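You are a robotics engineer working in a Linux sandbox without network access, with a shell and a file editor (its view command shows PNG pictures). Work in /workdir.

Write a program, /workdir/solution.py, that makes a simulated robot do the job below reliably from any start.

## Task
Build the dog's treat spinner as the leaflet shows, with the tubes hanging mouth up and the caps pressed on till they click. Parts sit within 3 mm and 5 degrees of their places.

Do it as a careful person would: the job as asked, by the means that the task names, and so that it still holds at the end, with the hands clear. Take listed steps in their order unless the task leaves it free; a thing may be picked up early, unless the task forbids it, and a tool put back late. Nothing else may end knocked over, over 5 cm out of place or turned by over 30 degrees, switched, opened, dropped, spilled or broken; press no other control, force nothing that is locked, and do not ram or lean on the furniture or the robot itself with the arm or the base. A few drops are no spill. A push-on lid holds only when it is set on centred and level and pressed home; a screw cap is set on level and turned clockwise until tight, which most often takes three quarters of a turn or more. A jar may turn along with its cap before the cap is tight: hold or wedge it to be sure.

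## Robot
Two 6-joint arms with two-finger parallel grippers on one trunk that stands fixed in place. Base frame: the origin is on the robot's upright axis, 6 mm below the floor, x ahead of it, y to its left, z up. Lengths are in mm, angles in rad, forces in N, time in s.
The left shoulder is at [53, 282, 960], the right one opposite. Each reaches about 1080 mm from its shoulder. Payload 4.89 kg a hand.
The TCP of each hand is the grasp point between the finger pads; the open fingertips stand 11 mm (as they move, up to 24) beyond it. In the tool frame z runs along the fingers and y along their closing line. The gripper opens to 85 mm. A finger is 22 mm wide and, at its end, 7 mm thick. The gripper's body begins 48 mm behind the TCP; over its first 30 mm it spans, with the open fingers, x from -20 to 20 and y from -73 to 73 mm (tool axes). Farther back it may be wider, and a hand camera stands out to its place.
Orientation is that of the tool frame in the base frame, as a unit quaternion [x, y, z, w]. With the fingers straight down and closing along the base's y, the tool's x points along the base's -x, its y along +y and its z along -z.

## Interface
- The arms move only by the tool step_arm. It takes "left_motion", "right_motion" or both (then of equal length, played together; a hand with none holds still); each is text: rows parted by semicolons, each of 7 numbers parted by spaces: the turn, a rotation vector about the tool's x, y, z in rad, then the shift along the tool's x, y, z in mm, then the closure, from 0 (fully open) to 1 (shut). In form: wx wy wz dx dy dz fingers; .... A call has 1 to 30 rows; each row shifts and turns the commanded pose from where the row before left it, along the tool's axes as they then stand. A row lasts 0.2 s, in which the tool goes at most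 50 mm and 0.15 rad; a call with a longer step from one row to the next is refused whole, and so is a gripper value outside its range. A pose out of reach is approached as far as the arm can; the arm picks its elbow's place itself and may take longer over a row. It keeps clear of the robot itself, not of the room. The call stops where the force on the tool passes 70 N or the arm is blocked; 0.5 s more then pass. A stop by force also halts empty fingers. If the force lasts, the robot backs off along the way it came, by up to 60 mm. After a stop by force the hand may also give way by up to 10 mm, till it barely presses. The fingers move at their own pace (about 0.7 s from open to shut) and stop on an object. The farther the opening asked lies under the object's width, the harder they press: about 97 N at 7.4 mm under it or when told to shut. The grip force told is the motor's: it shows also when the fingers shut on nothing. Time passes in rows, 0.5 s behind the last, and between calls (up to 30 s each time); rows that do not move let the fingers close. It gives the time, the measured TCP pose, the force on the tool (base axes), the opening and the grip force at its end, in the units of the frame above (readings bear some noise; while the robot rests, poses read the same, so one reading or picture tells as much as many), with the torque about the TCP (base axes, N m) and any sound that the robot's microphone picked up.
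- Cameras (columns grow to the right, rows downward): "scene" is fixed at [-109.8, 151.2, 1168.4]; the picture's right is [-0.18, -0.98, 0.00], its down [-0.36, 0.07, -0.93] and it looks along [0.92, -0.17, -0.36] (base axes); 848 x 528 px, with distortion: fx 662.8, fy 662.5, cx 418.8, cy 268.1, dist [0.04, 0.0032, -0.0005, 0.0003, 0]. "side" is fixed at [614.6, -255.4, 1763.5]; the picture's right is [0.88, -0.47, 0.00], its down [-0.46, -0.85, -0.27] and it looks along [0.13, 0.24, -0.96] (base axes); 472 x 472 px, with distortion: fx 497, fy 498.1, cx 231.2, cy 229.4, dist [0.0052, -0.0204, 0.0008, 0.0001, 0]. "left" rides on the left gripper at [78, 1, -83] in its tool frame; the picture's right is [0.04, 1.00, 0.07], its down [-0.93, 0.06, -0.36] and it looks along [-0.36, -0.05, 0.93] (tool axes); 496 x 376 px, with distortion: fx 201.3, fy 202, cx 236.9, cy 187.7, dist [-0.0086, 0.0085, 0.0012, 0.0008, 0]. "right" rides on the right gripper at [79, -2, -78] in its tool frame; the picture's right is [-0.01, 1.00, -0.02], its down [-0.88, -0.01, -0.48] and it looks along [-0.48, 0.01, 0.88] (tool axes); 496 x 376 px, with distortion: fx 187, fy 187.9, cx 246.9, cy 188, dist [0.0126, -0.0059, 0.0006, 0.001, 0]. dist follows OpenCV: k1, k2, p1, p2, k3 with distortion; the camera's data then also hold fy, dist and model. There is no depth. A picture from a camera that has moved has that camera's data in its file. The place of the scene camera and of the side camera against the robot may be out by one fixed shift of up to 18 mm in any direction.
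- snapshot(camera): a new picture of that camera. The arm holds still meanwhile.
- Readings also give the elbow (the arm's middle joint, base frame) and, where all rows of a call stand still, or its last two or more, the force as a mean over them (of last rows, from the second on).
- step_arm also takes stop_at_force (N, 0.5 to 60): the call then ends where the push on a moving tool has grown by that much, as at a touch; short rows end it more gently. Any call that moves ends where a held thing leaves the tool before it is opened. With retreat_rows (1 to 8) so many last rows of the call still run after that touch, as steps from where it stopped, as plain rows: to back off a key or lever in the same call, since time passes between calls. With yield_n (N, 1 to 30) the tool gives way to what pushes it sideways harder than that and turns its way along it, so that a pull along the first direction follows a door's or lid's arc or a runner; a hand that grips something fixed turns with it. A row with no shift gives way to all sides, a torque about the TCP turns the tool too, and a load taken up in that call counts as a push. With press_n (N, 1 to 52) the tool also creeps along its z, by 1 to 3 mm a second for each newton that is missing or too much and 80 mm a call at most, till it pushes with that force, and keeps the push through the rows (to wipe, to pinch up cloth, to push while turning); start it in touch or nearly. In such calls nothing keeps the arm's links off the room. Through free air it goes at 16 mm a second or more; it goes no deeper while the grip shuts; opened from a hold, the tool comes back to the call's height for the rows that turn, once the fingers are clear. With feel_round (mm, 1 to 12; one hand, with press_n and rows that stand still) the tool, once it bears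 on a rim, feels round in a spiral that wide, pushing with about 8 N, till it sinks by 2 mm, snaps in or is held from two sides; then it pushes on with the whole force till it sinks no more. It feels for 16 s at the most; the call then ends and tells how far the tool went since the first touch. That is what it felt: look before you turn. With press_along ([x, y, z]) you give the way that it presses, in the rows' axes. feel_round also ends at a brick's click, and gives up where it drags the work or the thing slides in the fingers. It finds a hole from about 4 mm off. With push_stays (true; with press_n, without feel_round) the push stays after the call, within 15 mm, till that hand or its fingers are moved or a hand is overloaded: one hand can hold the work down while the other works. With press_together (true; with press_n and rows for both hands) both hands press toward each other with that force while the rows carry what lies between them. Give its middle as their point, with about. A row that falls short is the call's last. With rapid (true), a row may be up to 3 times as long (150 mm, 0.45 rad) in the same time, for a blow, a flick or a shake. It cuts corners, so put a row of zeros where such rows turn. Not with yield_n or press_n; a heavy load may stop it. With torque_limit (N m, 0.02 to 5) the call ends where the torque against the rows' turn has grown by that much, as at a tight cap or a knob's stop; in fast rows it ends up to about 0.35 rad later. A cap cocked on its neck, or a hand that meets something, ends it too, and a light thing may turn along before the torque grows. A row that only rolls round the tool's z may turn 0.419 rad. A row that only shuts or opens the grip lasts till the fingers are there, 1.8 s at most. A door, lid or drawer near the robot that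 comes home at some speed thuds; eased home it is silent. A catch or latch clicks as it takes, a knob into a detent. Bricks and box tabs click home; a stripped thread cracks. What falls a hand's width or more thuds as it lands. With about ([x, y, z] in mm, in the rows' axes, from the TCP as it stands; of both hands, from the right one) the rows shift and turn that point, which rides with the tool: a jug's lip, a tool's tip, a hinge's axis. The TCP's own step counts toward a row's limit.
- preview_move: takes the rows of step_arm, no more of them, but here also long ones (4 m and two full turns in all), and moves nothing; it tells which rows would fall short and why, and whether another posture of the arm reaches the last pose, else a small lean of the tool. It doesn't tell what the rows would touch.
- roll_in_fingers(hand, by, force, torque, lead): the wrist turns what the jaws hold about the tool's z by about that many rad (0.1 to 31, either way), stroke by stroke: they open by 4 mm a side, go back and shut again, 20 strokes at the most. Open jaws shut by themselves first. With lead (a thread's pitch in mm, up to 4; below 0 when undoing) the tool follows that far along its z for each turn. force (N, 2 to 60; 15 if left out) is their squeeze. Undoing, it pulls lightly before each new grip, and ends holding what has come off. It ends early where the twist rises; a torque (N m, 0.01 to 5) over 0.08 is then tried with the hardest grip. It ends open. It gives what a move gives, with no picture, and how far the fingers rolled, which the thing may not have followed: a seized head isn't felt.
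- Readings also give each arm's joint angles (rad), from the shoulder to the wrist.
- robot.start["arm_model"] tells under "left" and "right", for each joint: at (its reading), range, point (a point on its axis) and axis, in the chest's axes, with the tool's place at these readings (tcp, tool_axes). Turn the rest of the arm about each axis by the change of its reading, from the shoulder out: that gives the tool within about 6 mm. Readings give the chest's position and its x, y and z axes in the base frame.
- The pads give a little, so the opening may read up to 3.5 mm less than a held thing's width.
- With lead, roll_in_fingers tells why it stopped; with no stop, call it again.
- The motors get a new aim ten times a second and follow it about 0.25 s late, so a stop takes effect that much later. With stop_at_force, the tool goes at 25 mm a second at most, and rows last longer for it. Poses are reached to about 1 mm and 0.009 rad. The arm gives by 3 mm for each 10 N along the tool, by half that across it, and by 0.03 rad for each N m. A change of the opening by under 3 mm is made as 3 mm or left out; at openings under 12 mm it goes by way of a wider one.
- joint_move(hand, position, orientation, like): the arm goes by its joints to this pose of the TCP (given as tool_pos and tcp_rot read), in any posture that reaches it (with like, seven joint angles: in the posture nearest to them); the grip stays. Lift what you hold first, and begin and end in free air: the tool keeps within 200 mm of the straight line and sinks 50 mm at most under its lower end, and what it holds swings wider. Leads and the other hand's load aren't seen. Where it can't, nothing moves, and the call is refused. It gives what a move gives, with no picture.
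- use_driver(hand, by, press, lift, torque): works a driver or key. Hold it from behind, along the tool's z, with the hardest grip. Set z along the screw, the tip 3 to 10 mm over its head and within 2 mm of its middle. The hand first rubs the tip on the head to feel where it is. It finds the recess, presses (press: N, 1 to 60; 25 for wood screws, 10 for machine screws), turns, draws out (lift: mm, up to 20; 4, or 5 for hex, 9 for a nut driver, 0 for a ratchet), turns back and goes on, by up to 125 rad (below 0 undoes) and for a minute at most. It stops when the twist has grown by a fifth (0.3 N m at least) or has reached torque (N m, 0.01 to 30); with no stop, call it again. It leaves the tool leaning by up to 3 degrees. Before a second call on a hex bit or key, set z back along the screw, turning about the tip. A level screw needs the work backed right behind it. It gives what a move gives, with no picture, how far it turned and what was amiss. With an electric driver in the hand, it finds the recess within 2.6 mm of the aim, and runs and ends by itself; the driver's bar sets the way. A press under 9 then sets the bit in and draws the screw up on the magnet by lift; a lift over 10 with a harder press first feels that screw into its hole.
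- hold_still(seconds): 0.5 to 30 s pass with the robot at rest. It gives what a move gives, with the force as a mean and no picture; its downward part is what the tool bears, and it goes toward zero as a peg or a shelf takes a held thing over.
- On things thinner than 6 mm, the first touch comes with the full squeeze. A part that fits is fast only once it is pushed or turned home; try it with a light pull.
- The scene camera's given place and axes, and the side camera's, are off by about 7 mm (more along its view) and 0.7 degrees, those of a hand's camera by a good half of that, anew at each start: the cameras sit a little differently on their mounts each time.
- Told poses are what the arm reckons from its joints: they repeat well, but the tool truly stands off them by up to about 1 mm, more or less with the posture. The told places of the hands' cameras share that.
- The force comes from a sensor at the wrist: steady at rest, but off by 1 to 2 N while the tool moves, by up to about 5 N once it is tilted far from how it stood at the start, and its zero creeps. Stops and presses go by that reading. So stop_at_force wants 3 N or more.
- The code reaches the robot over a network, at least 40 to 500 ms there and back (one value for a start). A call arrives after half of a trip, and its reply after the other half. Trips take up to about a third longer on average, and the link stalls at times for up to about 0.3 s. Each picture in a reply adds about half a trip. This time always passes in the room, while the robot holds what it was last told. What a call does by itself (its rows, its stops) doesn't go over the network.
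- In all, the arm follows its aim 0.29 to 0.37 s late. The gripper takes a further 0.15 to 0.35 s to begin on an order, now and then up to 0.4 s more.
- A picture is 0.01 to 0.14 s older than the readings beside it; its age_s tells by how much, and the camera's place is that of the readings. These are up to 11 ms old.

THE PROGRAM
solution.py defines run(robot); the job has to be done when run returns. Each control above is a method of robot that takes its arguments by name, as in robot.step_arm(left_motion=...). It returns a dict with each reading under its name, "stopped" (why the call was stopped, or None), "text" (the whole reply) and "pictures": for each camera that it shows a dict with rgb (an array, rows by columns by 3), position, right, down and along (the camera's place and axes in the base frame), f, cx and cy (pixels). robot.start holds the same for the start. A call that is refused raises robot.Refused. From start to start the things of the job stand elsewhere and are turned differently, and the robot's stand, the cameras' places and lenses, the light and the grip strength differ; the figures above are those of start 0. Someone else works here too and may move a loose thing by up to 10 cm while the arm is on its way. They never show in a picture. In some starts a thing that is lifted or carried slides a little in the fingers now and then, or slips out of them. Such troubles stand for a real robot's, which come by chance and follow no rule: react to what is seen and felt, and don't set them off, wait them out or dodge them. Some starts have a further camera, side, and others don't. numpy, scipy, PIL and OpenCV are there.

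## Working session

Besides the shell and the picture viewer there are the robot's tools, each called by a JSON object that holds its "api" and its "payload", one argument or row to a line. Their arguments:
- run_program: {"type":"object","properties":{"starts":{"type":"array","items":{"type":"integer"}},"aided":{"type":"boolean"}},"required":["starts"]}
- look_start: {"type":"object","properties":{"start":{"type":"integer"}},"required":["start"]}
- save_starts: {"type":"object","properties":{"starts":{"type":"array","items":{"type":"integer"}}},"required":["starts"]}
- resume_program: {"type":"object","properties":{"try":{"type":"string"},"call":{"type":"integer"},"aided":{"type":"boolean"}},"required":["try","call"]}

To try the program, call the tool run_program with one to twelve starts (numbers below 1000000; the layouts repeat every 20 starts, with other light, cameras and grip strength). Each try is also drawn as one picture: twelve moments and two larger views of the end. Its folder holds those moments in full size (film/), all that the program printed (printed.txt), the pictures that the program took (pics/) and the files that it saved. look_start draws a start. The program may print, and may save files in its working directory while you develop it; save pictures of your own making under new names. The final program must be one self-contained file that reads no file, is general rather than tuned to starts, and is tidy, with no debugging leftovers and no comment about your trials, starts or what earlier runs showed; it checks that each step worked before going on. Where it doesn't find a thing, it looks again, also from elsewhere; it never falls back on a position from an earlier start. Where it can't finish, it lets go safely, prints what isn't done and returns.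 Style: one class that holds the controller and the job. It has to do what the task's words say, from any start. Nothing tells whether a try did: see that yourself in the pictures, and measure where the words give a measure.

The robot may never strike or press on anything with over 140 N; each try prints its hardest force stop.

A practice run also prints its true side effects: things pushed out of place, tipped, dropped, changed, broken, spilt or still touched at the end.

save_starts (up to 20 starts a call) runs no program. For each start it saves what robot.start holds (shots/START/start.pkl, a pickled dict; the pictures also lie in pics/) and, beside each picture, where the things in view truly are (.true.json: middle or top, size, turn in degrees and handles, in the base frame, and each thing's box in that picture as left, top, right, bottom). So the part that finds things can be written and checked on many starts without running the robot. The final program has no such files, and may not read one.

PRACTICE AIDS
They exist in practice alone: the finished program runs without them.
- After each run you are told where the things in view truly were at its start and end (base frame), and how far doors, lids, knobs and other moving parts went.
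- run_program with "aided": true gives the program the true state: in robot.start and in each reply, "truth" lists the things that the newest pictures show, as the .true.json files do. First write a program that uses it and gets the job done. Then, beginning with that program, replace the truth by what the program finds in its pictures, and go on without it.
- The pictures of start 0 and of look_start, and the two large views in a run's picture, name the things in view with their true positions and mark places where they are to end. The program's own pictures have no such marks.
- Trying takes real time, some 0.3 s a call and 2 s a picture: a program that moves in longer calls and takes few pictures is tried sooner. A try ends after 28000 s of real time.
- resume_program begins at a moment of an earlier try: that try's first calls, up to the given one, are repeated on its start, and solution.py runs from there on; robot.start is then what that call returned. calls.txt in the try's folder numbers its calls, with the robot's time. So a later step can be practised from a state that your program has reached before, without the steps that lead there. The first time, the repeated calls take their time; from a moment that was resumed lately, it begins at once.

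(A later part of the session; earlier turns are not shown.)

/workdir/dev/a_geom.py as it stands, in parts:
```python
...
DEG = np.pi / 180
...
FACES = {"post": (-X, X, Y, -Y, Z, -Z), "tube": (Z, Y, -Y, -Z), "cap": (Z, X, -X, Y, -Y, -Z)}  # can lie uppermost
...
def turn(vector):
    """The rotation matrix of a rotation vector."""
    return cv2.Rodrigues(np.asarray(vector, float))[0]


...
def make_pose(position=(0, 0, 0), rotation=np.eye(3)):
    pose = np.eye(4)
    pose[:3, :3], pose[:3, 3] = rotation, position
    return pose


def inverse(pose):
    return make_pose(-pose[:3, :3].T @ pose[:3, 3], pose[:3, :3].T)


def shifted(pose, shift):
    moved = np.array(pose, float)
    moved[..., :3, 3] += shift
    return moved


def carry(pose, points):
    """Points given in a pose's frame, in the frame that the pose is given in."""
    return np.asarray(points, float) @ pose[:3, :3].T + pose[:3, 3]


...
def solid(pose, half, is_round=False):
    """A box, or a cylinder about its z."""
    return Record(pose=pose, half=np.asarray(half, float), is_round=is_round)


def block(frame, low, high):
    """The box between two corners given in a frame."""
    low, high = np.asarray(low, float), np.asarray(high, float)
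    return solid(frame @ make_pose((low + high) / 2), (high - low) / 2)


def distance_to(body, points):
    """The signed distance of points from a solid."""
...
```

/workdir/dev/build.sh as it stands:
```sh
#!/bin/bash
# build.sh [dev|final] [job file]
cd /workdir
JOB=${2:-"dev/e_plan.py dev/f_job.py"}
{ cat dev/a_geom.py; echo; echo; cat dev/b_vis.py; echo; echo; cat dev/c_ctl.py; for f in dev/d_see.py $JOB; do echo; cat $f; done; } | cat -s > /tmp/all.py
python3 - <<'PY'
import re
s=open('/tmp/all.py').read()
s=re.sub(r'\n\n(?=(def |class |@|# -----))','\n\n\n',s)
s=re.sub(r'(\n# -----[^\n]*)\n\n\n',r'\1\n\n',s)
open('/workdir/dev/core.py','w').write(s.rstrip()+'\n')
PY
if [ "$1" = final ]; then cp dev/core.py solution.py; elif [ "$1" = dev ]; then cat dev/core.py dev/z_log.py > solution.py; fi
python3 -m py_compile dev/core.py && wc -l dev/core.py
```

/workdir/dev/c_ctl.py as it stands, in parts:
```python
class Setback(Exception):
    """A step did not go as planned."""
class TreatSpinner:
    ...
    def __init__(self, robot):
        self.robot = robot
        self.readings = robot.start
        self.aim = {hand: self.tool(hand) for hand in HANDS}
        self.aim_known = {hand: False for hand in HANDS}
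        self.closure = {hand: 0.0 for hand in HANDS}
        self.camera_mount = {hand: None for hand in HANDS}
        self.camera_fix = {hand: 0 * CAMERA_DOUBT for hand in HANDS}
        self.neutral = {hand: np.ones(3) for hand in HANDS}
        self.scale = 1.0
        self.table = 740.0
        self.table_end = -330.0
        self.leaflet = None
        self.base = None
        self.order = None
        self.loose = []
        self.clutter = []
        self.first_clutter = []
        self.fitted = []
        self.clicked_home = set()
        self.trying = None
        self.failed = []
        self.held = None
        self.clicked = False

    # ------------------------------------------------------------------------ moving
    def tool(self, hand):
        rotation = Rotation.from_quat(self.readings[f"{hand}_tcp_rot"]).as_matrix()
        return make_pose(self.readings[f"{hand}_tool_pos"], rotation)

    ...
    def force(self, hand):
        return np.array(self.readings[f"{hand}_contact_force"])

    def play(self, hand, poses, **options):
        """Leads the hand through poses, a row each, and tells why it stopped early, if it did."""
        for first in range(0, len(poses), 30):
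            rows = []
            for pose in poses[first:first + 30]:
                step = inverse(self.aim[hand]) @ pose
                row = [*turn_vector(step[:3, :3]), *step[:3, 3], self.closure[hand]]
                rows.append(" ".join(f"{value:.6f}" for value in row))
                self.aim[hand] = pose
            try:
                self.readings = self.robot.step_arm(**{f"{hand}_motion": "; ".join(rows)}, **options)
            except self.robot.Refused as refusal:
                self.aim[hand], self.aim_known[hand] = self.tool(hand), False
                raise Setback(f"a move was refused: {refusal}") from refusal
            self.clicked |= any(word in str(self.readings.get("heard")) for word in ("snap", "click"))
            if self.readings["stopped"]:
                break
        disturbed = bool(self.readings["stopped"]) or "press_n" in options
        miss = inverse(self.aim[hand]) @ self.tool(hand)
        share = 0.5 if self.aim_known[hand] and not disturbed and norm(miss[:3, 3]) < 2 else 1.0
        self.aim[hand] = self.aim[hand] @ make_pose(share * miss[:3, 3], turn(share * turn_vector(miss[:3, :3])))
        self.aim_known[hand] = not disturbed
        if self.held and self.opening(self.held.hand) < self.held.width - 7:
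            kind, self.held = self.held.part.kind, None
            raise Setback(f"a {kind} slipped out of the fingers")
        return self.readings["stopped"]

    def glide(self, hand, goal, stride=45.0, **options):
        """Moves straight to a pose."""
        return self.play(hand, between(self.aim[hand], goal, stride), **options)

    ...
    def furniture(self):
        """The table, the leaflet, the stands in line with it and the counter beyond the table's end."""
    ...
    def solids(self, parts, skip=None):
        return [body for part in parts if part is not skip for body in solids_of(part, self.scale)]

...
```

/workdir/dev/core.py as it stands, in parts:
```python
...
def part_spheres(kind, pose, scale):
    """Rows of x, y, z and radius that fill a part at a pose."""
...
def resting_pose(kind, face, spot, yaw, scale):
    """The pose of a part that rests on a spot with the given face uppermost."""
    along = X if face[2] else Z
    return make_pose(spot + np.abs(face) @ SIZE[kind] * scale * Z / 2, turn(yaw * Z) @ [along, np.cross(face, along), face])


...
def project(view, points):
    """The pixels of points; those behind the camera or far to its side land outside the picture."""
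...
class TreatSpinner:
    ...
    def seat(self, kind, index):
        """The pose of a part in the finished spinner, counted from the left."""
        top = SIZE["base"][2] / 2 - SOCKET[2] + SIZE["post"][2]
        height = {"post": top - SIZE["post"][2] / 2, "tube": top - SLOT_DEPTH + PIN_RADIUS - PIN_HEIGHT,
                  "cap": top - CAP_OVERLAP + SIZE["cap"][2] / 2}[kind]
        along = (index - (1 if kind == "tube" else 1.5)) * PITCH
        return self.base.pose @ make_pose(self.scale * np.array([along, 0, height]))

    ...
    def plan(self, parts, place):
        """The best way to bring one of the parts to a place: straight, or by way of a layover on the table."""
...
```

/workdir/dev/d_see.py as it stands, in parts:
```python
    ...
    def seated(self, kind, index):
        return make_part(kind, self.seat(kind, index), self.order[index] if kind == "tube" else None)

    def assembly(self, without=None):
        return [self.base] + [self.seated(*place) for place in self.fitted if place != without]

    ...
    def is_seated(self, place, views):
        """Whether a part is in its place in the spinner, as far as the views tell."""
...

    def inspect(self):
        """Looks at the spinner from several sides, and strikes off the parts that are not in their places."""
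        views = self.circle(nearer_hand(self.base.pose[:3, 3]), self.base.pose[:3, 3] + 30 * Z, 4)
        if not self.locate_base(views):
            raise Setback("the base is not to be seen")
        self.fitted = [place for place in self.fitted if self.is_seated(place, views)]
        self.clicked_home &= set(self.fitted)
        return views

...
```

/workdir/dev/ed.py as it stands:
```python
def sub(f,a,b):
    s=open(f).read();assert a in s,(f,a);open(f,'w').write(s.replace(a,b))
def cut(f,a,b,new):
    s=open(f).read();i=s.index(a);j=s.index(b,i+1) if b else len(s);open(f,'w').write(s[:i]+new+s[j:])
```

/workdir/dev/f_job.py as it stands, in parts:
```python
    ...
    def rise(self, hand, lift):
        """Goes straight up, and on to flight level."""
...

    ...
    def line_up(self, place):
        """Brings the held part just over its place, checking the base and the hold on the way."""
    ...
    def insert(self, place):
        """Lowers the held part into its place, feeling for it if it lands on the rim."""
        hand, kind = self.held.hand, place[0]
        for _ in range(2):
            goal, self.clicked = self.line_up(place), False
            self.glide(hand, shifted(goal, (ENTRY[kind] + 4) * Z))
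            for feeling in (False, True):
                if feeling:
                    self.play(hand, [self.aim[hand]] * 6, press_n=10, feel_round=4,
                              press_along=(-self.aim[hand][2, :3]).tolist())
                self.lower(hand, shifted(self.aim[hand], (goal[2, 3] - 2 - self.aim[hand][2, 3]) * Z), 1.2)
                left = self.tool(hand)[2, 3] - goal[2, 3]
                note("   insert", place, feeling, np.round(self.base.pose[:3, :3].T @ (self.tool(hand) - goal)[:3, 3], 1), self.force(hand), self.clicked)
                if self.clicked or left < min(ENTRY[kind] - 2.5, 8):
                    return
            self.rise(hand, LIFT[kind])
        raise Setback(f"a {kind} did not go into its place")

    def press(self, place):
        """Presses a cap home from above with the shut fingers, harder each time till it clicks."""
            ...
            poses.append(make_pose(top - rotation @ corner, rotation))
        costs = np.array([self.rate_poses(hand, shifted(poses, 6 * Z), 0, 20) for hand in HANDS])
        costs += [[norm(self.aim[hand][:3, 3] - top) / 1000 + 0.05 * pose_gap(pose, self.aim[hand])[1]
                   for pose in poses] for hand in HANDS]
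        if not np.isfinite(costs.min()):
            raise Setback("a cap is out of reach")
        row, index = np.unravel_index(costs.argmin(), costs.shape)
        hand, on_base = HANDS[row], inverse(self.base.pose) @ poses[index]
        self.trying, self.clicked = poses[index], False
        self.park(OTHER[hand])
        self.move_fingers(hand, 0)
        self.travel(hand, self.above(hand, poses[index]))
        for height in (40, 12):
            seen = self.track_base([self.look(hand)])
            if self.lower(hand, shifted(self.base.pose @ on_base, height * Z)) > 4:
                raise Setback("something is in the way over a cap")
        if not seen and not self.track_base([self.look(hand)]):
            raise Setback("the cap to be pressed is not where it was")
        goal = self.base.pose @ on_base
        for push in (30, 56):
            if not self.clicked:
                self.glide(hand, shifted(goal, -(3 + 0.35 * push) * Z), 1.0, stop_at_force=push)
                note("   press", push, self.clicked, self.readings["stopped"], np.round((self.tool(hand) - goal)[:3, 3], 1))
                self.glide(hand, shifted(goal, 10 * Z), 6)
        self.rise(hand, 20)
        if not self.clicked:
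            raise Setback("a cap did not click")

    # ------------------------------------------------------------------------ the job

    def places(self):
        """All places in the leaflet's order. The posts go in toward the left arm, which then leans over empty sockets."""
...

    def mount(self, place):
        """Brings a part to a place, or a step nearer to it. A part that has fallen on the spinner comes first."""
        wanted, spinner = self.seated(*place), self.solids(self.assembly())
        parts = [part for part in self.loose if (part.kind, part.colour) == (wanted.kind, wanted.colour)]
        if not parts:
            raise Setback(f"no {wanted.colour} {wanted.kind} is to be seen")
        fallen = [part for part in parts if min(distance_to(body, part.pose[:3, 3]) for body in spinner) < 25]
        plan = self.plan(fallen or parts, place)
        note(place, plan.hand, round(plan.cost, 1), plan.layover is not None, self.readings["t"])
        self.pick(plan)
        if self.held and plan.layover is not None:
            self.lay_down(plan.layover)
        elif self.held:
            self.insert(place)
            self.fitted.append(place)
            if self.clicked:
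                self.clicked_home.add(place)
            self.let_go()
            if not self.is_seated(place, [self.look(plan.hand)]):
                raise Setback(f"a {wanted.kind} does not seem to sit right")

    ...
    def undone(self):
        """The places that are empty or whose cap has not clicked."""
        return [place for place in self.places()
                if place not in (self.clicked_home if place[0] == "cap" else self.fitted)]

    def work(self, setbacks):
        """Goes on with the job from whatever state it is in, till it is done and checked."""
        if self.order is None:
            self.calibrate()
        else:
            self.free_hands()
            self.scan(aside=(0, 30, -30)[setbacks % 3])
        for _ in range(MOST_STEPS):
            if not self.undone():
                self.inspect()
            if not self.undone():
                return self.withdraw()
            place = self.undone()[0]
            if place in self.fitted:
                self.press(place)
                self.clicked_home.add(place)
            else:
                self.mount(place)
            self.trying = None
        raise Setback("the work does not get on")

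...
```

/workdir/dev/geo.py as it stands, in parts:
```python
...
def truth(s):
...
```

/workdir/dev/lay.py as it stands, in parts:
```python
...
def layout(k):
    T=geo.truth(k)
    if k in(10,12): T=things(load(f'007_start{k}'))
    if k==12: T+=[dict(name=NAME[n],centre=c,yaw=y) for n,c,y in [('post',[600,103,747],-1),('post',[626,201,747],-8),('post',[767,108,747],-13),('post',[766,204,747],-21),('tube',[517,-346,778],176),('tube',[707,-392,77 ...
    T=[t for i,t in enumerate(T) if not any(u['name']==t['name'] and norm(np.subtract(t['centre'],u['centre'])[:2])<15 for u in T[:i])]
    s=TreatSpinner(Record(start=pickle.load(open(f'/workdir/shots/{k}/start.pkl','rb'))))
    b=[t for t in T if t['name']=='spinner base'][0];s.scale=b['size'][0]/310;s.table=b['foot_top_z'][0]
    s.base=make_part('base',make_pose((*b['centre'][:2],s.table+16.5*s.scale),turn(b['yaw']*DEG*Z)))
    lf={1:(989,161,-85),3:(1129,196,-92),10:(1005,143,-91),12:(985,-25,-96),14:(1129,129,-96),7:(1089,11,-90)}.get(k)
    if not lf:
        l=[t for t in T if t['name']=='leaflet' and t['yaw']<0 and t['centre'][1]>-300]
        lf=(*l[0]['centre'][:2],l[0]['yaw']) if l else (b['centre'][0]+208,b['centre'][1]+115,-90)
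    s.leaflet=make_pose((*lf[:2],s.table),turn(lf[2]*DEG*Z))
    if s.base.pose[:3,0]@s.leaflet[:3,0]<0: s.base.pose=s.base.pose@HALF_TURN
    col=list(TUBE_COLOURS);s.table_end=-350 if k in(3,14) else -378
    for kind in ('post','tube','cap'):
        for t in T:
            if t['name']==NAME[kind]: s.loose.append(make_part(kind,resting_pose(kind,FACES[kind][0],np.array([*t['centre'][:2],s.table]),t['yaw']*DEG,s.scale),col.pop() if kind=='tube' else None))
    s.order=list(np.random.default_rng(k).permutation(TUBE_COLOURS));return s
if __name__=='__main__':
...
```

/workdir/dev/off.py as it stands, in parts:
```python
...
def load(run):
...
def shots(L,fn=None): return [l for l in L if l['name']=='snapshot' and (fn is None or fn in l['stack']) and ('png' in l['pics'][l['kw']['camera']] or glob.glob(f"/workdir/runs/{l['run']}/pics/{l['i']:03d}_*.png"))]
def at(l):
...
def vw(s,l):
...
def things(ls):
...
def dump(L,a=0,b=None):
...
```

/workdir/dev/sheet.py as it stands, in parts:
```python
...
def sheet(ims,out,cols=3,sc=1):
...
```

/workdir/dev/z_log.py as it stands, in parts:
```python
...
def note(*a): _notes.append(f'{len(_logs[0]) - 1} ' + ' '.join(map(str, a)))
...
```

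View /tmp/s.png

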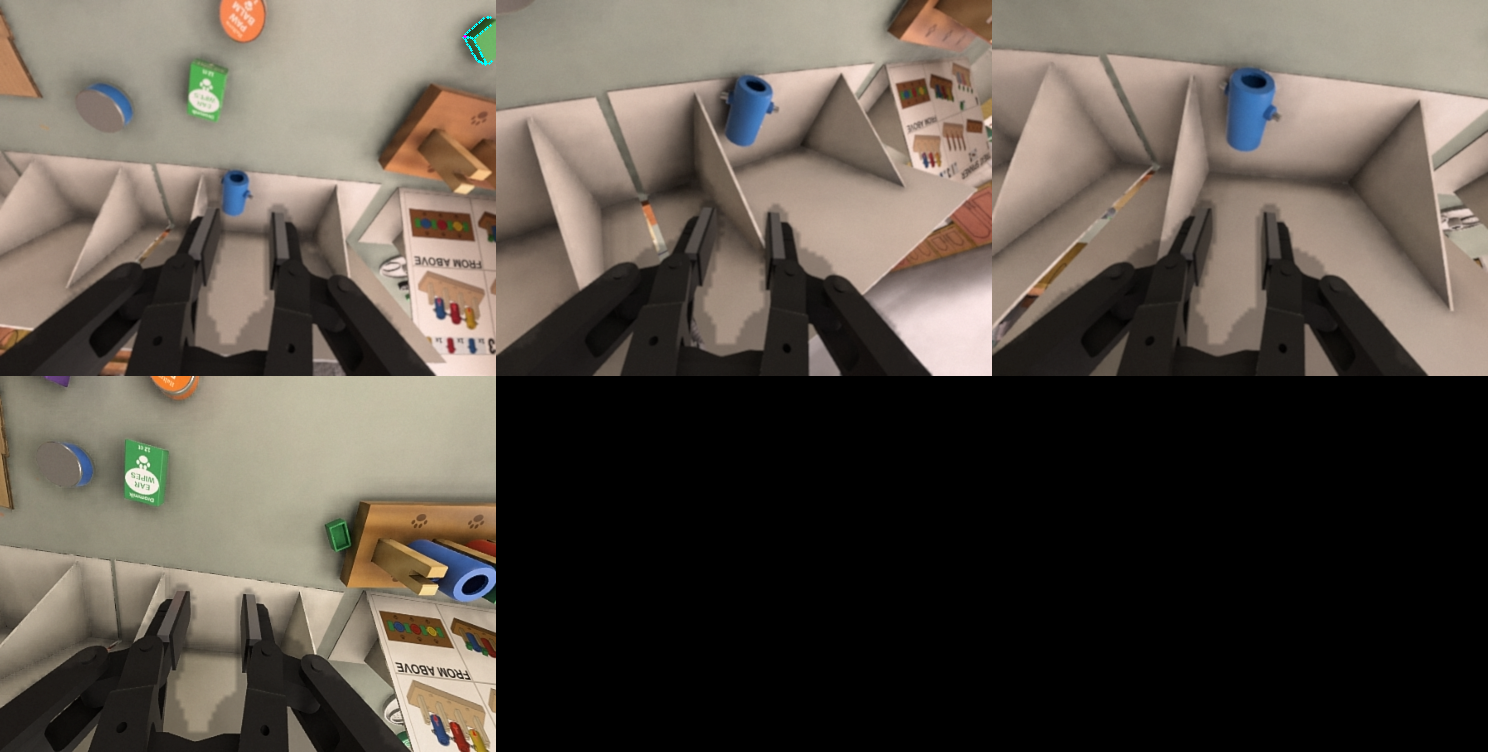

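```bash
cd /workdir/dev && python3 -c "
from off import *
for r in ['011_start0','011_start1','012_start18','012_start6','012_start7','012_start14','012_start22']:
    L=load(r);out=[]
    for l in L[1:]:
        rep=l['reply']
        if l['name']=='step_arm' and (rep.get('heard') or (l['kw'].get('stop_at_force',0)>20)):
            h='left' if 'left_motion' in l['kw'] else 'right'
            hs=[x for x in rep['text'].split('\n') if x.startswith(('hardest','heard'))]
            out.append(f\"{l['i']}:{l['stack'][2][:5]}/{l['kw'].get('stop_at_force')}/F{rep[h+'_contact_force'][2]:.0f}/{(rep['stopped'] or '')[15:17]}/{rep.get('heard') or ''}\")
    print(r,*out[:22])
L=load('012_start22');print(L[682]['reply']['stopped'],[x for x in L[682]['reply']['text'].split('\n') if not x.startswith(('right','chest','left'))])
S=[l for l in shots(L) if 262<=l['i']<=301 and 'look_over_table' not in l['stack']]
ims=[]
for l in S:
    s=at(l);v=vw(s,l);q=project(v,s.seat('cap',0)[None,:3,3])[0]
    ims.append(cv2.resize(cv2.getRectSubPix((v.rgb[:,:,::-1]*255).astype(np.uint8),(90,90),tuple(map(float,q))),None,fx=4,fy=4,interpolation=cv2.INTER_CUBIC))
sheet(ims,'/tmp/s.png',4,1)
for t in things(S):
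    if t['centre'][2]>800: print(t['name'],t['centre'],t['yaw'],t['tilt'],t['foot_top_z'])
"
```

```text
011_start0 239:press/25/F4/26/snap 265:press/25/F2/26/snap 293:press/25/F25// 294:press/45/F63//snap 321:press/25/F18//snap
011_start1 213:press/25/F23//snap 239:press/25/F24//snap 268:press/25/F24//snap 295:press/25/F2/26/snap
012_start18 83:pick/None/F0/9 /thud 297:press/30/F26//snap 326:press/30/F24//snap 356:press/30/F26//snap 385:press/30/F26//snap
012_start6 242:press/30/F29//snap 273:press/30/F27// 275:press/56/F56//snap 305:press/30/F30// 307:press/56/F57//snap 338:press/30/F28//snap
012_start7 341:press/30/F20//snap 370:press/30/F20//snap 399:press/30/F25//snap 428:press/30/F26//snap
012_start14 244:press/30/F23//snap 264:mount/None/F3/6 /snap 319:press/30/F26//snap 331:pick/None/F-1/8 /thud
012_start22 265:let_g/None/F-0//snap 274:press/30/F29// 276:press/56/F58// 307:press/30/F25// 309:press/56/F50// 341:press/30/F25// 343:press/56/F50// 375:press/30/F27// 377:press/56/F51// 409:press/30/F28// 411:press/56/F52// 443:press/30/F25// 445:press/56/F51// 477:press/30/F28// 479:press/56/F56// 511:press/30/F26// 513:press/56/F48// 545:press/30/F23// 547:press/56/F47// 580:press/30/F29// 582:press/56/F57// 614:press/30/F26//
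stopped in row 26 (left hand): the force on the tool changed by as much as was asked; the commanded pose now lies on the row's line, as far along as the tool got ['t: 1360.4', "stopped in row 26 (left hand): the force on the tool changed by as much as was asked; the commanded pose now lies on the row's line, as far along as the tool got"]
forked post [748.0, -234.0, 808.0] -102.0 0 [750.0, 866.0]
forked post [766.0, -151.0, 808.0] -102.0 0 [750.0, 866.0]
forked post [785.0, -69.0, 808.0] -102.0 0 [750.0, 866.0]
forked post [803.0, 14.0, 808.0] -102.0 0 [750.0, 866.0]
treat tube [794.0, -27.0, 829.0] 78.0 0 [786.0, 873.0]
treat tube [775.0, -111.0, 829.0] -103.0 0 [786.0, 873.0]
treat tube [757.0, -193.0, 829.0] -103.0 0 [786.0, 873.0]
keeper cap [803.0, 14.0, 882.0] 78.0 1 [873.0, 892.0]
leaflet [1010.0, -5.0, 869.0] -96.0 0 [736.0, 1002.0]
treat tube [794.0, -26.0, 829.0] 78.0 0 [786.0, 873.0]
keeper cap [803.0, 14.0, 869.0] 78.0 0 [859.0, 878.0]
leaflet [970.0, -428.0, 869.0] 84.0 0 [736.0, 1002.0]
```

View /tmp/s.png

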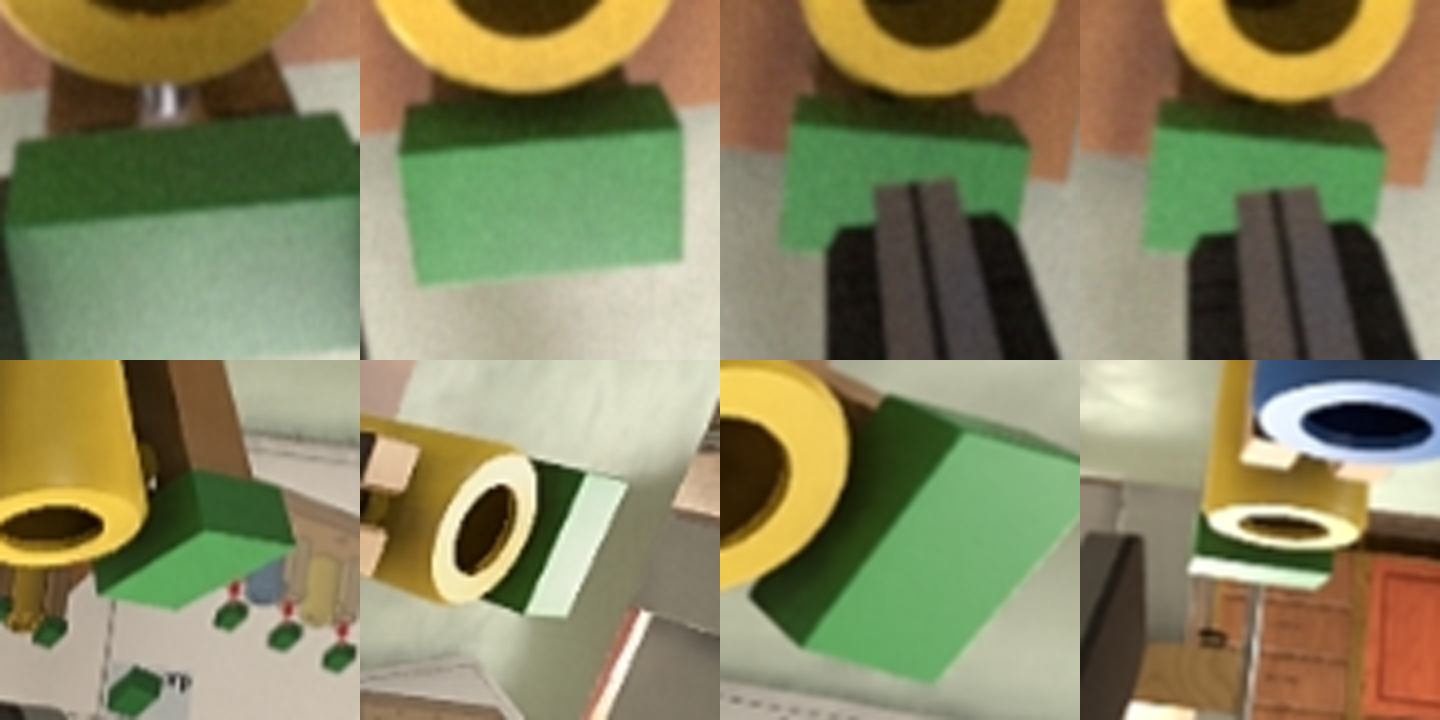

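```bash
cd /workdir/runs && for r in 012_start6 012_start14 012_start7; do echo $r; grep -E "insert \('cap|press|seated \('cap" $r/notes.txt | head -19 | cut -c1-75 | sed 's/   */ /g' | paste - - ; done; cd ../dev; python3 -c "
from off import *
for r in ['012_start14','012_start6','012_start7','012_start18']:
    L=load(r);S=shots(L,'inspect')[-4:];s=at(S[0])
    print(r,round(s.scale,3),[(t['name'][:4],t['foot_top_z']) for t in things(S) if t['centre'][2]>790 and t['name'][0] in 'kf'])
L=load('012_start22');dump(L,263,267)
"
```

```text
012_start6
232 insert ('cap', 0) False [ 0.4 -0. 1.3] [0.1 0.1 0.2] False	235 seated ('cap', 0) [ 1.3 0.3 -0.4] 2.3 0.91 63
242 press 30 True None [ 1.1 -0.2 0.6]	261 insert ('cap', 1) False [-0.3 0.6 8.4] [-0.4 -0.1 0.5] False
263 insert ('cap', 1) True [-3. -0.2 1.7] [-0.4 0.1 0.2] False	266 seated ('cap', 1) [ 0.6 -0. -0.7] 2.3 0.9 57
273 press 30 False None [ 0.9 -0.5 1.7]	275 press 56 True None [ 0.6 -1.3 0.4]
295 insert ('cap', 2) False [0.1 0.1 1.7] [-0.5 -0.4 1.3] False	298 seated ('cap', 2) [-1.2 -0.1 0.7] 0.7 0.7 58
305 press 30 False None [1.6 0.6 1.7]	307 press 56 True None [1. 0.1 0.3]
326 insert ('cap', 3) False [-0.5 0.3 8.6] [-0.7 -1.3 1.4] False	328 insert ('cap', 3) True [ 1.1 -1.4 1.7] [ 0.1 -0.9 1.4] False
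331 seated ('cap', 3) [ 0. -0.3 0.3] 0.8 0.94 63	338 press 30 True None [0.9 0.3 0.7]
348 seated ('cap', 0) [ 0.7 -0.1 0.1] 0.7 0.74 203	348 seated ('cap', 1) [ 0.6 -0.2 0.4] 1.2 0.67 221
348 seated ('cap', 2) [ 0.4 -0.1 0.3] 0.3 0.61 266	
012_start14
234 insert ('cap', 0) False [-0.8 0.7 1.6] [ 0.5 -0.1 3. ] False	237 seated ('cap', 0) [ 1.2 -0.5 0.1] 1.7 0.9 63
244 press 30 True None [ 0.5 -0.2 0.7]	263 insert ('cap', 1) False [-0.3 0.1 8.7] [ 0.2 -0.5 2.4] False
265 insert ('cap', 1) True [-1.8 -0.7 0.4] [ 0.1 -0.9 2.9] True	268 seated ('cap', 1) [ 0.9 0.3 -1. ] 1.3 0.95 52
285 insert ('cap', 2) False [0.4 0.1 8.7] [0.7 0.2 3.7] False	287 insert ('cap', 2) True [1.3 1.7 8.9] [ 0.6 -0.1 4.3] False
309 insert ('cap', 2) False [-0.5 0.1 1.5] [-0.1 -0.1 3.5] False	312 seated ('cap', 2) [0.8 0.3 0.3] 0.9 0.92 50
319 press 30 True None [0. 0. 0.7]	355 seated ('cap', 0) [-0.1 -0.1 0.2] 0.9 0.74 248
355 seated ('cap', 1) [ 0. 0.1 -0. ] 0.7 0.82 240	355 seated ('cap', 2) [-0.2 -0. -0. ] 0.9 0.79 252
377 seated ('cap', 0) [-0.2 0.1 -0. ] 0.7 0.75 247	377 seated ('cap', 1) [ 0. -0. -0.] 0.9 0.8 240
377 seated ('cap', 2) [-0.2 -0.1 0.1] 1.0 0.81 251	399 seated ('cap', 0) [-0.2 0.2 -0.2] 0.8 0.73 248
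399 seated ('cap', 1) [ 0.2 0.1 -0.2] 1.1 0.79 250	
012_start7
331 insert ('cap', 0) False [-0.6 0.3 1.7] [ 1. -0.3 0.9] False	334 seated ('cap', 0) [-1.3 0.6 1. ] 1.1 0.89 54
341 press 30 True None [0.4 1. 0.5]	360 insert ('cap', 1) False [-0.4 -0. 1.9] [ 0.6 -0.2 0.9] False
363 seated ('cap', 1) [-0.7 0.1 1.7] 0.5 0.93 54	370 press 30 True None [0.9 1.2 0.5]
389 insert ('cap', 2) False [-0.5 0.5 1.5] [-0.2 0.8 1.7] False	392 seated ('cap', 2) [-0.3 0.2 1.6] 1.9 0.95 58
399 press 30 True None [0.5 0.2 0.5]	418 insert ('cap', 3) False [-0.7 0.1 1.3] [0. 0.8 1.4] False
421 seated ('cap', 3) [-0.4 0. 0.9] 1.6 0.95 57	428 press 30 True None [ 1.7 -0.1 0.4]
438 seated ('cap', 0) [-0.7 -0.1 -0. ] 0.3 0.79 210	438 seated ('cap', 1) [-0.3 -0.2 0.5] 0.3 0.77 243
438 seated ('cap', 2) [ 0. -0.2 0.6] 0.3 0.75 248	438 seated ('cap', 3) [ 0.2 -0.3 0.3] 0.8 0.74 279
012_start14 1.054 []
012_start6 0.991 [('fork', [743.0, 852.0]), ('fork', [743.0, 852.0]), ('fork', [743.0, 852.0]), ('fork', [743.0, 852.0]), ('keep', [845.0, 862.0]), ('keep', [845.0, 862.0]), ('keep', [845.0, 862.0]), ('keep', [845.0, 862.0])]
012_start7 0.991 [('fork', [756.0, 865.0]), ('fork', [756.0, 865.0]), ('fork', [756.0, 865.0]), ('fork', [756.0, 865.0]), ('keep', [857.0, 875.0]), ('keep', [857.0, 875.0]), ('keep', [857.0, 875.0]), ('keep', [857.0, 875.0])]
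012_start18 1.04 [('fork', [761.0, 875.0]), ('fork', [761.0, 875.0]), ('fork', [761.0, 875.0]), ('fork', [761.0, 875.0]), ('keep', [867.0, 886.0]), ('keep', [867.0, 886.0]), ('keep', [867.0, 886.0]), ('keep', [867.0, 886.0])]
263 531 insert<work l [803.   13.7 895.7] F [-0.2  0.5 -0.8] w 45.1 40  
264 534 lower<insert<work l [803.   13.6 884.6] F [-0.7  0.2  1.1] w 45.1 40 5.0 stopped in row 12 (left hand): the force on t 
265 536 move_fingers<let_go<work l [803.   13.6 884.7] F [-1.   0.2 -0.2] w 56.8 0  snap
266 538 rise<let_go<work l [802.5  14.7 919.8] F [-0.1 -0.1 -1.1] w 56.8 0  
```

```bash
cd /workdir && sed -n 264,268p runs/012_start22/calls.txt | cut -c1-150; cat > solution.py <<'EOF'
def run(robot):
    def show():
        r=robot.snapshot(camera='left')
        print([(t['name'][:4],t['centre'],t['foot_top_z']) for t in r['truth'] if t['centre'][1]>0 and t['centre'][2]>790 and t['name'][0] in 'kf'])
    print(robot.start.get('heard'),robot.start['left_grip_width'])
    show()
    r=robot.step_arm(left_motion='0 0 0 0 0 0 0.65;0 0 0 0 0 0 0.65');print(r['left_grip_width'],r.get('heard'))
    for i in range(2):
        r=robot.step_arm(left_motion=';'.join(['0 0 0 0 0 -1 0.65']*5));print(r['left_contact_force'],r['left_tool_pos'],r.get('heard'));show()
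EOF
```

```text
264 534.5 s step_arm
265 536.1 s step_arm
266 537.5 s step_arm
267 537.7 s snapshot
268 540.1 s step_arm
```

{"api": "resume_program", "payload": {
  "try": "012_start22",
  "call": 265,
  "aided": true
}}

```text
start 22: the program ran to its end; ended at 542 s after 6 calls; force stops 0; side effects: ts cap2 is still touched; picture: runs/013_start22/film.png
truly, at the start (base frame, mm): spinner base middle [778.0, -110.0, 754.0], turned -103.0 degrees; forked post middle [646.0, 118.0, 746.0], turned 11.0 degrees; forked post middle [640.0, 193.0, 746.0], turned 2.0 degrees; forked post middle [841.0, 129.0, 746.0], turned -15.0 degrees; forked post middle [855.0, 221.0, 746.0], turned 14.0 degrees; treat tube middle [570.0, -336.0, 780.0], turned -33.0 degrees; treat tube middle [690.0, -359.0, 780.0], turned -133.0 degrees; treat tube middle [765.0, -399.0, 780.0], turned -130.0 degrees; keeper cap middle [671.0, 295.0, 746.0], turned 126.0 degrees; keeper cap middle [591.0, -259.0, 746.0], turned 29.0 degrees; keeper cap middle [641.0, -169.0, 746.0], turned -2.0 degrees; keeper cap middle [580.0, -24.0, 746.0], turned 70.0 degrees; paw balm tin middle [577.0, -482.0, 751.0], turned -76.0 degrees; ear wipes box middle [778.0, -473.0, 749.0], turned -65.0 degrees; puppy chews box middle [624.0, -627.0, 753.0], turned -48.0 degrees; leaflet middle [970.0, -428.0, 869.0], turned 84.0 degrees
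truly, at the end (base frame, mm): spinner base middle [775.0, -110.0, 754.0], turned -102.0 degrees; forked post middle [748.0, -234.0, 808.0], turned -102.0 degrees; forked post middle [766.0, -151.0, 808.0], turned -102.0 degrees; forked post middle [785.0, -69.0, 808.0], turned -102.0 degrees; forked post middle [803.0, 14.0, 818.0], turned -102.0 degrees; treat tube middle [794.0, -25.0, 835.0], turned 78.0 degrees; treat tube middle [775.0, -111.0, 829.0], turned -103.0 degrees; treat tube middle [757.0, -193.0, 829.0], turned -103.0 degrees; keeper cap middle [671.0, 295.0, 746.0], turned 126.0 degrees; keeper cap middle [591.0, -259.0, 746.0], turned 29.0 degrees; keeper cap middle [803.0, 14.0, 878.0], turned 78.0 degrees; keeper cap middle [580.0, -24.0, 746.0], turned 70.0 degrees; leaflet middle [1010.0, -5.0, 869.0], turned -96.0 degrees; paw balm tin middle [577.0, -482.0, 751.0], turned -76.0 degrees; puppy chews box middle [624.0, -627.0, 753.0], turned -48.0 degrees
truly, parts that move: shelter carton left bottom flap turns from 90 (shut) to 0 (open) degrees: 0 at the start, 0 to 0 on the way, 0 at the end
snap 56.8
[('fork', [803.0, 14.0, 808.0], [750.0, 866.0]), ('keep', [803.0, 14.0, 869.0], [859.0, 878.0])]
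45.1 None
[-0.8, -0.2, -1.5] [803.0, 13.4, 888.9] None
[('fork', [803.0, 14.0, 813.0], [754.0, 871.0]), ('keep', [803.0, 14.0, 873.0], [864.0, 883.0])]
[-0.7, 0.2, -2.4] [803.1, 14.1, 894.2] None
[('fork', [803.0, 14.0, 818.0], [759.0, 876.0]), ('keep', [803.0, 14.0, 878.0], [869.0, 888.0])]
```

```bash
cd /workdir/dev; python3 -c "
from off import *
from scipy.optimize import least_squares
import geo
L=load('012_start3');S=shots(L,'search')[-2:];s=at(S[0]);V=[vw(s,l) for l in S]
for n,a,b in [('gusset far foot',(200,93),(200,76)),('near foot',(344,74),(428,100)),('near top',(410,186),(460,310)),('near inner',(307,145),(360,184)),('plate far',(110,91),(118,56)),('next gusset',(35,118),(60,64)),('plate back',(150,198),(165,167))]:
    r=least_squares(lambda p:np.r_[project(V[0],p)-a,project(V[1],p)-b],(1000,-300,760.));print(n,carry(inverse(s.leaflet),r.x).round(),round(r.cost,1))
for k in range(20):
    try: T=geo.truth(k)
    except Exception: continue
    l={tuple(t['centre']):t for t in T if t['name']=='leaflet'}
    b=[t for t in T if t['name']=='spinner base']
    print(k,[(c[:2],t['yaw']) for c,t in l.items()],[t['size'] for t in l.values()][:1],b and b[0]['size'][0])
"
```

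```text
gusset far foot [583. -95.   6.] 0.1
near foot [326. -91.  -1.] 0.5
near top [334. -39. 207.] 0.2
near inner [326.  80.   8.] 0.0
plate far [ 668. -104.   -4.] 1.2
next gusset [729. -95.   6.] 0.6
plate back [670.  76.  11.] 0.6
0 [((848.0, 280.0), -42.0)] [[420.0, 193.0, 265.0]] 293.0
1 [((989.0, 161.0), -85.0)] [[420.0, 193.0, 265.0]] 302.0
2 [((970.0, -428.0), 84.0)] [[420.0, 193.0, 265.0]] 328.0
3 [] [] 305.0
4 [] [] 315.0
5 [] [] 299.0
6 [((953.0, -340.0), 89.0)] [[420.0, 193.0, 265.0]] 308.0
7 [] [] 308.0
8 [] [] 307.0
9 [((982.0, 10.0), -93.0)] [[420.0, 193.0, 265.0]] 316.0
10 [] [] []
11 [] [] 333.0
12 [] [] []
13 [((926.0, 222.0), -83.0)] [[420.0, 193.0, 265.0]] 319.0
14 [] [] 327.0
15 [((958.0, 88.0), -91.0)] [[420.0, 193.0, 265.0]] 309.0
16 [((1022.0, 146.0), -87.0)] [[420.0, 193.0, 265.0]] 292.0
17 [((955.0, 133.0), -86.0), ((986.0, -296.0), 93.0)] [[420.0, 193.0, 265.0]] 322.0
18 [((1003.0, 157.0), -84.0)] [[420.0, 193.0, 265.0]] 323.0
19 [((986.0, 183.0), -83.0)] [[420.0, 193.0, 265.0]] 322.0
```

```bash
cd /workdir/dev && cat > /tmp/e4.py <<'EOF'
import sys; sys.path.insert(0,'/workdir/dev')
from ed import *
# click bookkeeping
sub('c_ctl.py','        self.clicked_home = set()\n','')
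sub('c_ctl.py','        self.clicked = False\n','        self.place = None\n        self.clicked = set()\n')
sub('c_ctl.py','''            self.clicked |= any(word in str(self.readings.get("heard")) for word in ("snap", "click"))
''','''            if any(word in str(self.readings.get("heard")) for word in ("snap", "click")):
                self.clicked.add(self.place)
''')
sub('d_see.py','''        self.fitted = [place for place in self.fitted if self.is_seated(place, views)]
        self.clicked_home &= set(self.fitted)
''','''        self.fitted = [place for place in self.fitted if self.is_seated(place, views)]
''')
sub('f_job.py','''            goal, self.clicked = self.line_up(place), False
''','''            goal = self.line_up(place)
            self.clicked.discard(place)
''')
sub('f_job.py','self.force(hand), self.clicked)','self.force(hand), place in self.clicked)')
sub('f_job.py','if self.clicked or left <','if place in self.clicked or left <')
sub('f_job.py','self.trying, self.clicked = poses[index], False','self.trying = poses[index]')
cut('f_job.py','        for push in (30, 56):','    # ------------------------------------------------------------------------ the job','''        for push in (30, 56):
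            if place not in self.clicked:
                self.glide(hand, shifted(goal, -(3 + 0.5 * push) * Z), 1.2, stop_at_force=push)
                note("   press", push, place in self.clicked, bool(self.readings["stopped"]), self.force(hand), np.round((self.tool(hand) - goal)[:3, 3], 1))
                self.glide(hand, shifted(self.aim[hand], (10 + 0.4 * abs(self.force(hand)[2])) * Z), 6)
        self.rise(hand, 20)
        if place not in self.clicked:
            raise Setback("a cap did not click")

''')
sub('f_job.py','''            if self.clicked:
                self.clicked_home.add(place)
''','')
sub('f_job.py','if place not in (self.clicked_home if place[0] == "cap" else self.fitted)]','if place not in self.fitted or (place[0] == "cap" and place not in self.clicked)]')
sub('f_job.py','''            place = self.undone()[0]
            if place in self.fitted:
                self.press(place)
                self.clicked_home.add(place)
            else:
                self.mount(place)
''','''            self.place = self.undone()[0]
            if self.place in self.fitted:
                self.press(self.place)
            else:
                self.mount(self.place)
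''')
sub('lay.py',"    s.order=list(","    s.clutter=[solid(make_pose(t['centre'],turn(t['yaw']*DEG*Z)),np.array(t['size'])/2+(3,3,8)) for t in T if t['name'].endswith((' tin',' box')) and 'size' in t]\n    s.order=list(")
EOF
python3 /tmp/e4.py; ./build.sh none; cat > mc.py <<'EOF'
from lay import *
import copy
LAY={}
def case(seed):
    R=np.random.default_rng(seed);k=seed%20
    if k not in LAY: LAY[k]=layout(k);LAY[k].robot=None;LAY[k].readings={a:b for a,b in LAY[k].readings.items() if a!='pictures'}
    s=copy.deepcopy(LAY[k]);P=s.places();n=R.integers(11);place=P[n]
    for p in P[:n+1]:
        w=s.seated(*p);c=[q for q in s.loose if (q.kind,q.colour)==(w.kind,w.colour)]
        if not c: return None
        part=c[R.integers(len(c))];s.loose=[q for q in s.loose if q is not part]
    s.fitted=P[:n];kind=part.kind
    o=part.pose[:3,3]+max(0,R.uniform(-.5,.5))*(s.seat(*place)-part.pose)[:3,3];o[2]=s.table
    d=R.normal(size=3)*(1,1,0)*{'post':55,'tube':140,'cap':90}[kind]
    F=FACES[kind];face=F[R.choice(len(F),p={'post':[.43,.43,.07,.07,0,0],'tube':[.06,.45,.45,.04],'cap':[.3,.17,.17,.03,.03,.3]}[kind])]
    y=R.uniform(0,6.3);sp=make_pose(0,turn(R.choice([-29,29,10])*DEG*Z*(kind=='tube' and not face[2])))
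    bodies=s.solids(s.loose+s.assembly())+s.clutter+[s.furniture()[1]]+[block(s.leaflet,(u-1.5,-93,0),(u+1.5,90,200)) for u in (310,566,730)]+[block(s.leaflet,(228,55,0),(1500,90,200))]
    pose=None
    for t in np.linspace(0,1,60):
        q=resting_pose(kind,face,o+t*d,y,s.scale)@sp;b=part_spheres(kind,q,s.scale)
        if min((distance_to(x,b[:,:3])-b[:,3]).min() for x in bodies)>1.5: pose=q
        elif pose is not None: break
    if pose is None: return None
    part.pose=pose;s.loose.append(part);return s,part,place,face
def solve(s,part,place):
    o=''
    for n in range(6):
        try: p=s.plan([part],place)
        except Setback: return o+'FAIL'
        o+=f"{p.hand[0]}{p.cost:.0f}"
        if p.layover is None: return o
        part.pose=p.layover;part.layovers=getattr(part,'layovers',0)+1;o+='>'
    return o+'LOOP'
if __name__=='__main__':
    tot={}
    for seed in eval(sys.argv[1]):
        c=case(seed)
        if not c: continue
        s,part,place,face=c;uv=carry(inverse(s.leaflet),part.pose[:3,3])[:2].round();t=time.time();xy=part.pose[:2,3].round()
        b=carry(inverse(s.base.pose),part.pose[:3,3])[:2].round()
        o='OFF' if uv[1]<-470 or uv[0]<s.table_end else solve(s,part,place)
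        key=(part.kind,o[-4:] if o[-1] in 'FLP' else o.count('>'));tot[key]=tot.get(key,0)+1
        if o[-1] in 'LP': print(seed,place,face.astype(int),'uv',uv,'xy',xy,'b',b,o,round(time.time()-t),flush=True)
    print(sorted(tot.items(),key=str))
EOF
export OMP_NUM_THREADS=1; (timeout 560 python3 mc.py "range(0,100)" > /tmp/a.txt 2>&1 & timeout 560 python3 mc.py "range(100,200)" > /tmp/b.txt 2>&1; wait); cat /tmp/a.txt /tmp/b.txt
```

```text
1573 dev/core.py
0 ('cap', 2) [-1  0  0] uv [ 243. -277.] xy [843. -89.] b [161. -56.] FAIL 0
15 ('cap', 3) [1 0 0] uv [ 154. -175.] xy [781. -63.] b [-3. 77.] FAIL 0
19 ('tube', 2) [ 0 -1  0] uv [ 381. -266.] xy [ 768. -227.] b [187. -91.] FAIL 3
26 ('cap', 2) [-1  0  0] uv [ 299. -370.] xy [ 593. -189.] b [ 182. -165.] FAIL 0
27 ('post', 3) [1 0 0] uv [ -53. -191.] xy [898.  64.] b [-184.   -8.] FAIL 0
37 ('post', 2) [ 0 -1  0] uv [-264. -314.] xy [623. 375.] b [-342.  -84.] FAIL 0
40 ('tube', 2) [0 1 0] uv [ 451. -265.] xy [1005. -219.] b [368. -36.] FAIL 3
42 ('post', 3) [ 0 -1  0] uv [-241. -111.] xy [875. 246.] b [-368.   14.] FAIL 0
50 ('cap', 1) [-1  0  0] uv [  56. -278.] xy [726.  92.] b [-55. -80.] FAIL 0
76 ('tube', 2) [ 0 -1  0] uv [ 359. -196.] xy [ 845. -222.] b [253.  15.] FAIL 0
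78 ('cap', 1) [1 0 0] uv [ 178. -296.] xy [727. -51.] b [ 44. -85.] FAIL 0
87 ('tube', 2) [ 0 -1  0] uv [477. -98.] xy [ 991. -466.] b [328. 158.] FAIL 0
[(('cap', 'FAIL'), 5), (('cap', 'OFF'), 6), (('cap', 0), 14), (('cap', 1), 16), (('cap', 2), 5), (('post', 'FAIL'), 3), (('post', 'OFF'), 1), (('post', 0), 12), (('post', 1), 5), (('tube', 'FAIL'), 4), (('tube', 'OFF'), 1), (('tube', 0), 2), (('tube', 1), 12), (('tube', 2), 6)]
125 ('tube', 0) [ 0 -1  0] uv [ 474. -223.] xy [ 859. -270.] b [355. -53.] FAIL 2
140 ('tube', 2) [0 1 0] uv [ 735. -176.] xy [1276. -342.] b [649.  63.] FAIL 0
144 ('post', 0) [ 0 -1  0] uv [-112. -177.] xy [864. 235.] b [-215.   81.] FAIL 1
145 ('tube', 1) [0 1 0] uv [ 348. -319.] xy [ 763. -144.] b [ 220. -134.] FAIL 2
153 ('cap', 0) [-1  0  0] uv [ 270. -353.] xy [609. -89.] b [ 145. -178.] FAIL 0
157 ('post', 3) [0 1 0] uv [-169. -307.] xy [637. 280.] b [-247.  -82.] FAIL 0
158 ('tube', 0) [0 1 0] uv [ 331. -178.] xy [ 861. -191.] b [199.  31.] FAIL 0
162 ('tube', 1) [0 1 0] uv [ 360. -243.] xy [ 743. -355.] b [247.  21.] FAIL 0
164 ('tube', 2) [ 0 -1  0] uv [365. -80.] xy [ 961. -242.] b [272.  69.] FAIL 0
165 ('tube', 2) [0 1 0] uv [ 393. -343.] xy [ 739. -189.] b [ 263. -163.] FAIL 0
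170 ('cap', 1) [0 1 0] uv [ 278. -214.] xy [ 786. -131.] b [161.   3.] FAIL 0
171 ('cap', 1) [1 0 0] uv [ 243. -301.] xy [ 728. -125.] b [130. -90.] FAIL 0
174 ('post', 0) [ 0 -1  0] uv [ -71. -322.] xy [816. 233.] b [-207.  -83.] FAIL 1
186 ('post', 3) [ 0 -1  0] uv [-105. -110.] xy [853. 215.] b [-218.  102.] FAIL 0
[(('cap', 'FAIL'), 3), (('cap', 'OFF'), 2), (('cap', 0), 12), (('cap', 1), 14), (('cap', 2), 1), (('post', 'FAIL'), 4), (('post', 0), 14), (('post', 1), 6), (('tube', 'FAIL'), 7), (('tube', 'OFF'), 5), (('tube', 1), 13), (('tube', 2), 7)]
```

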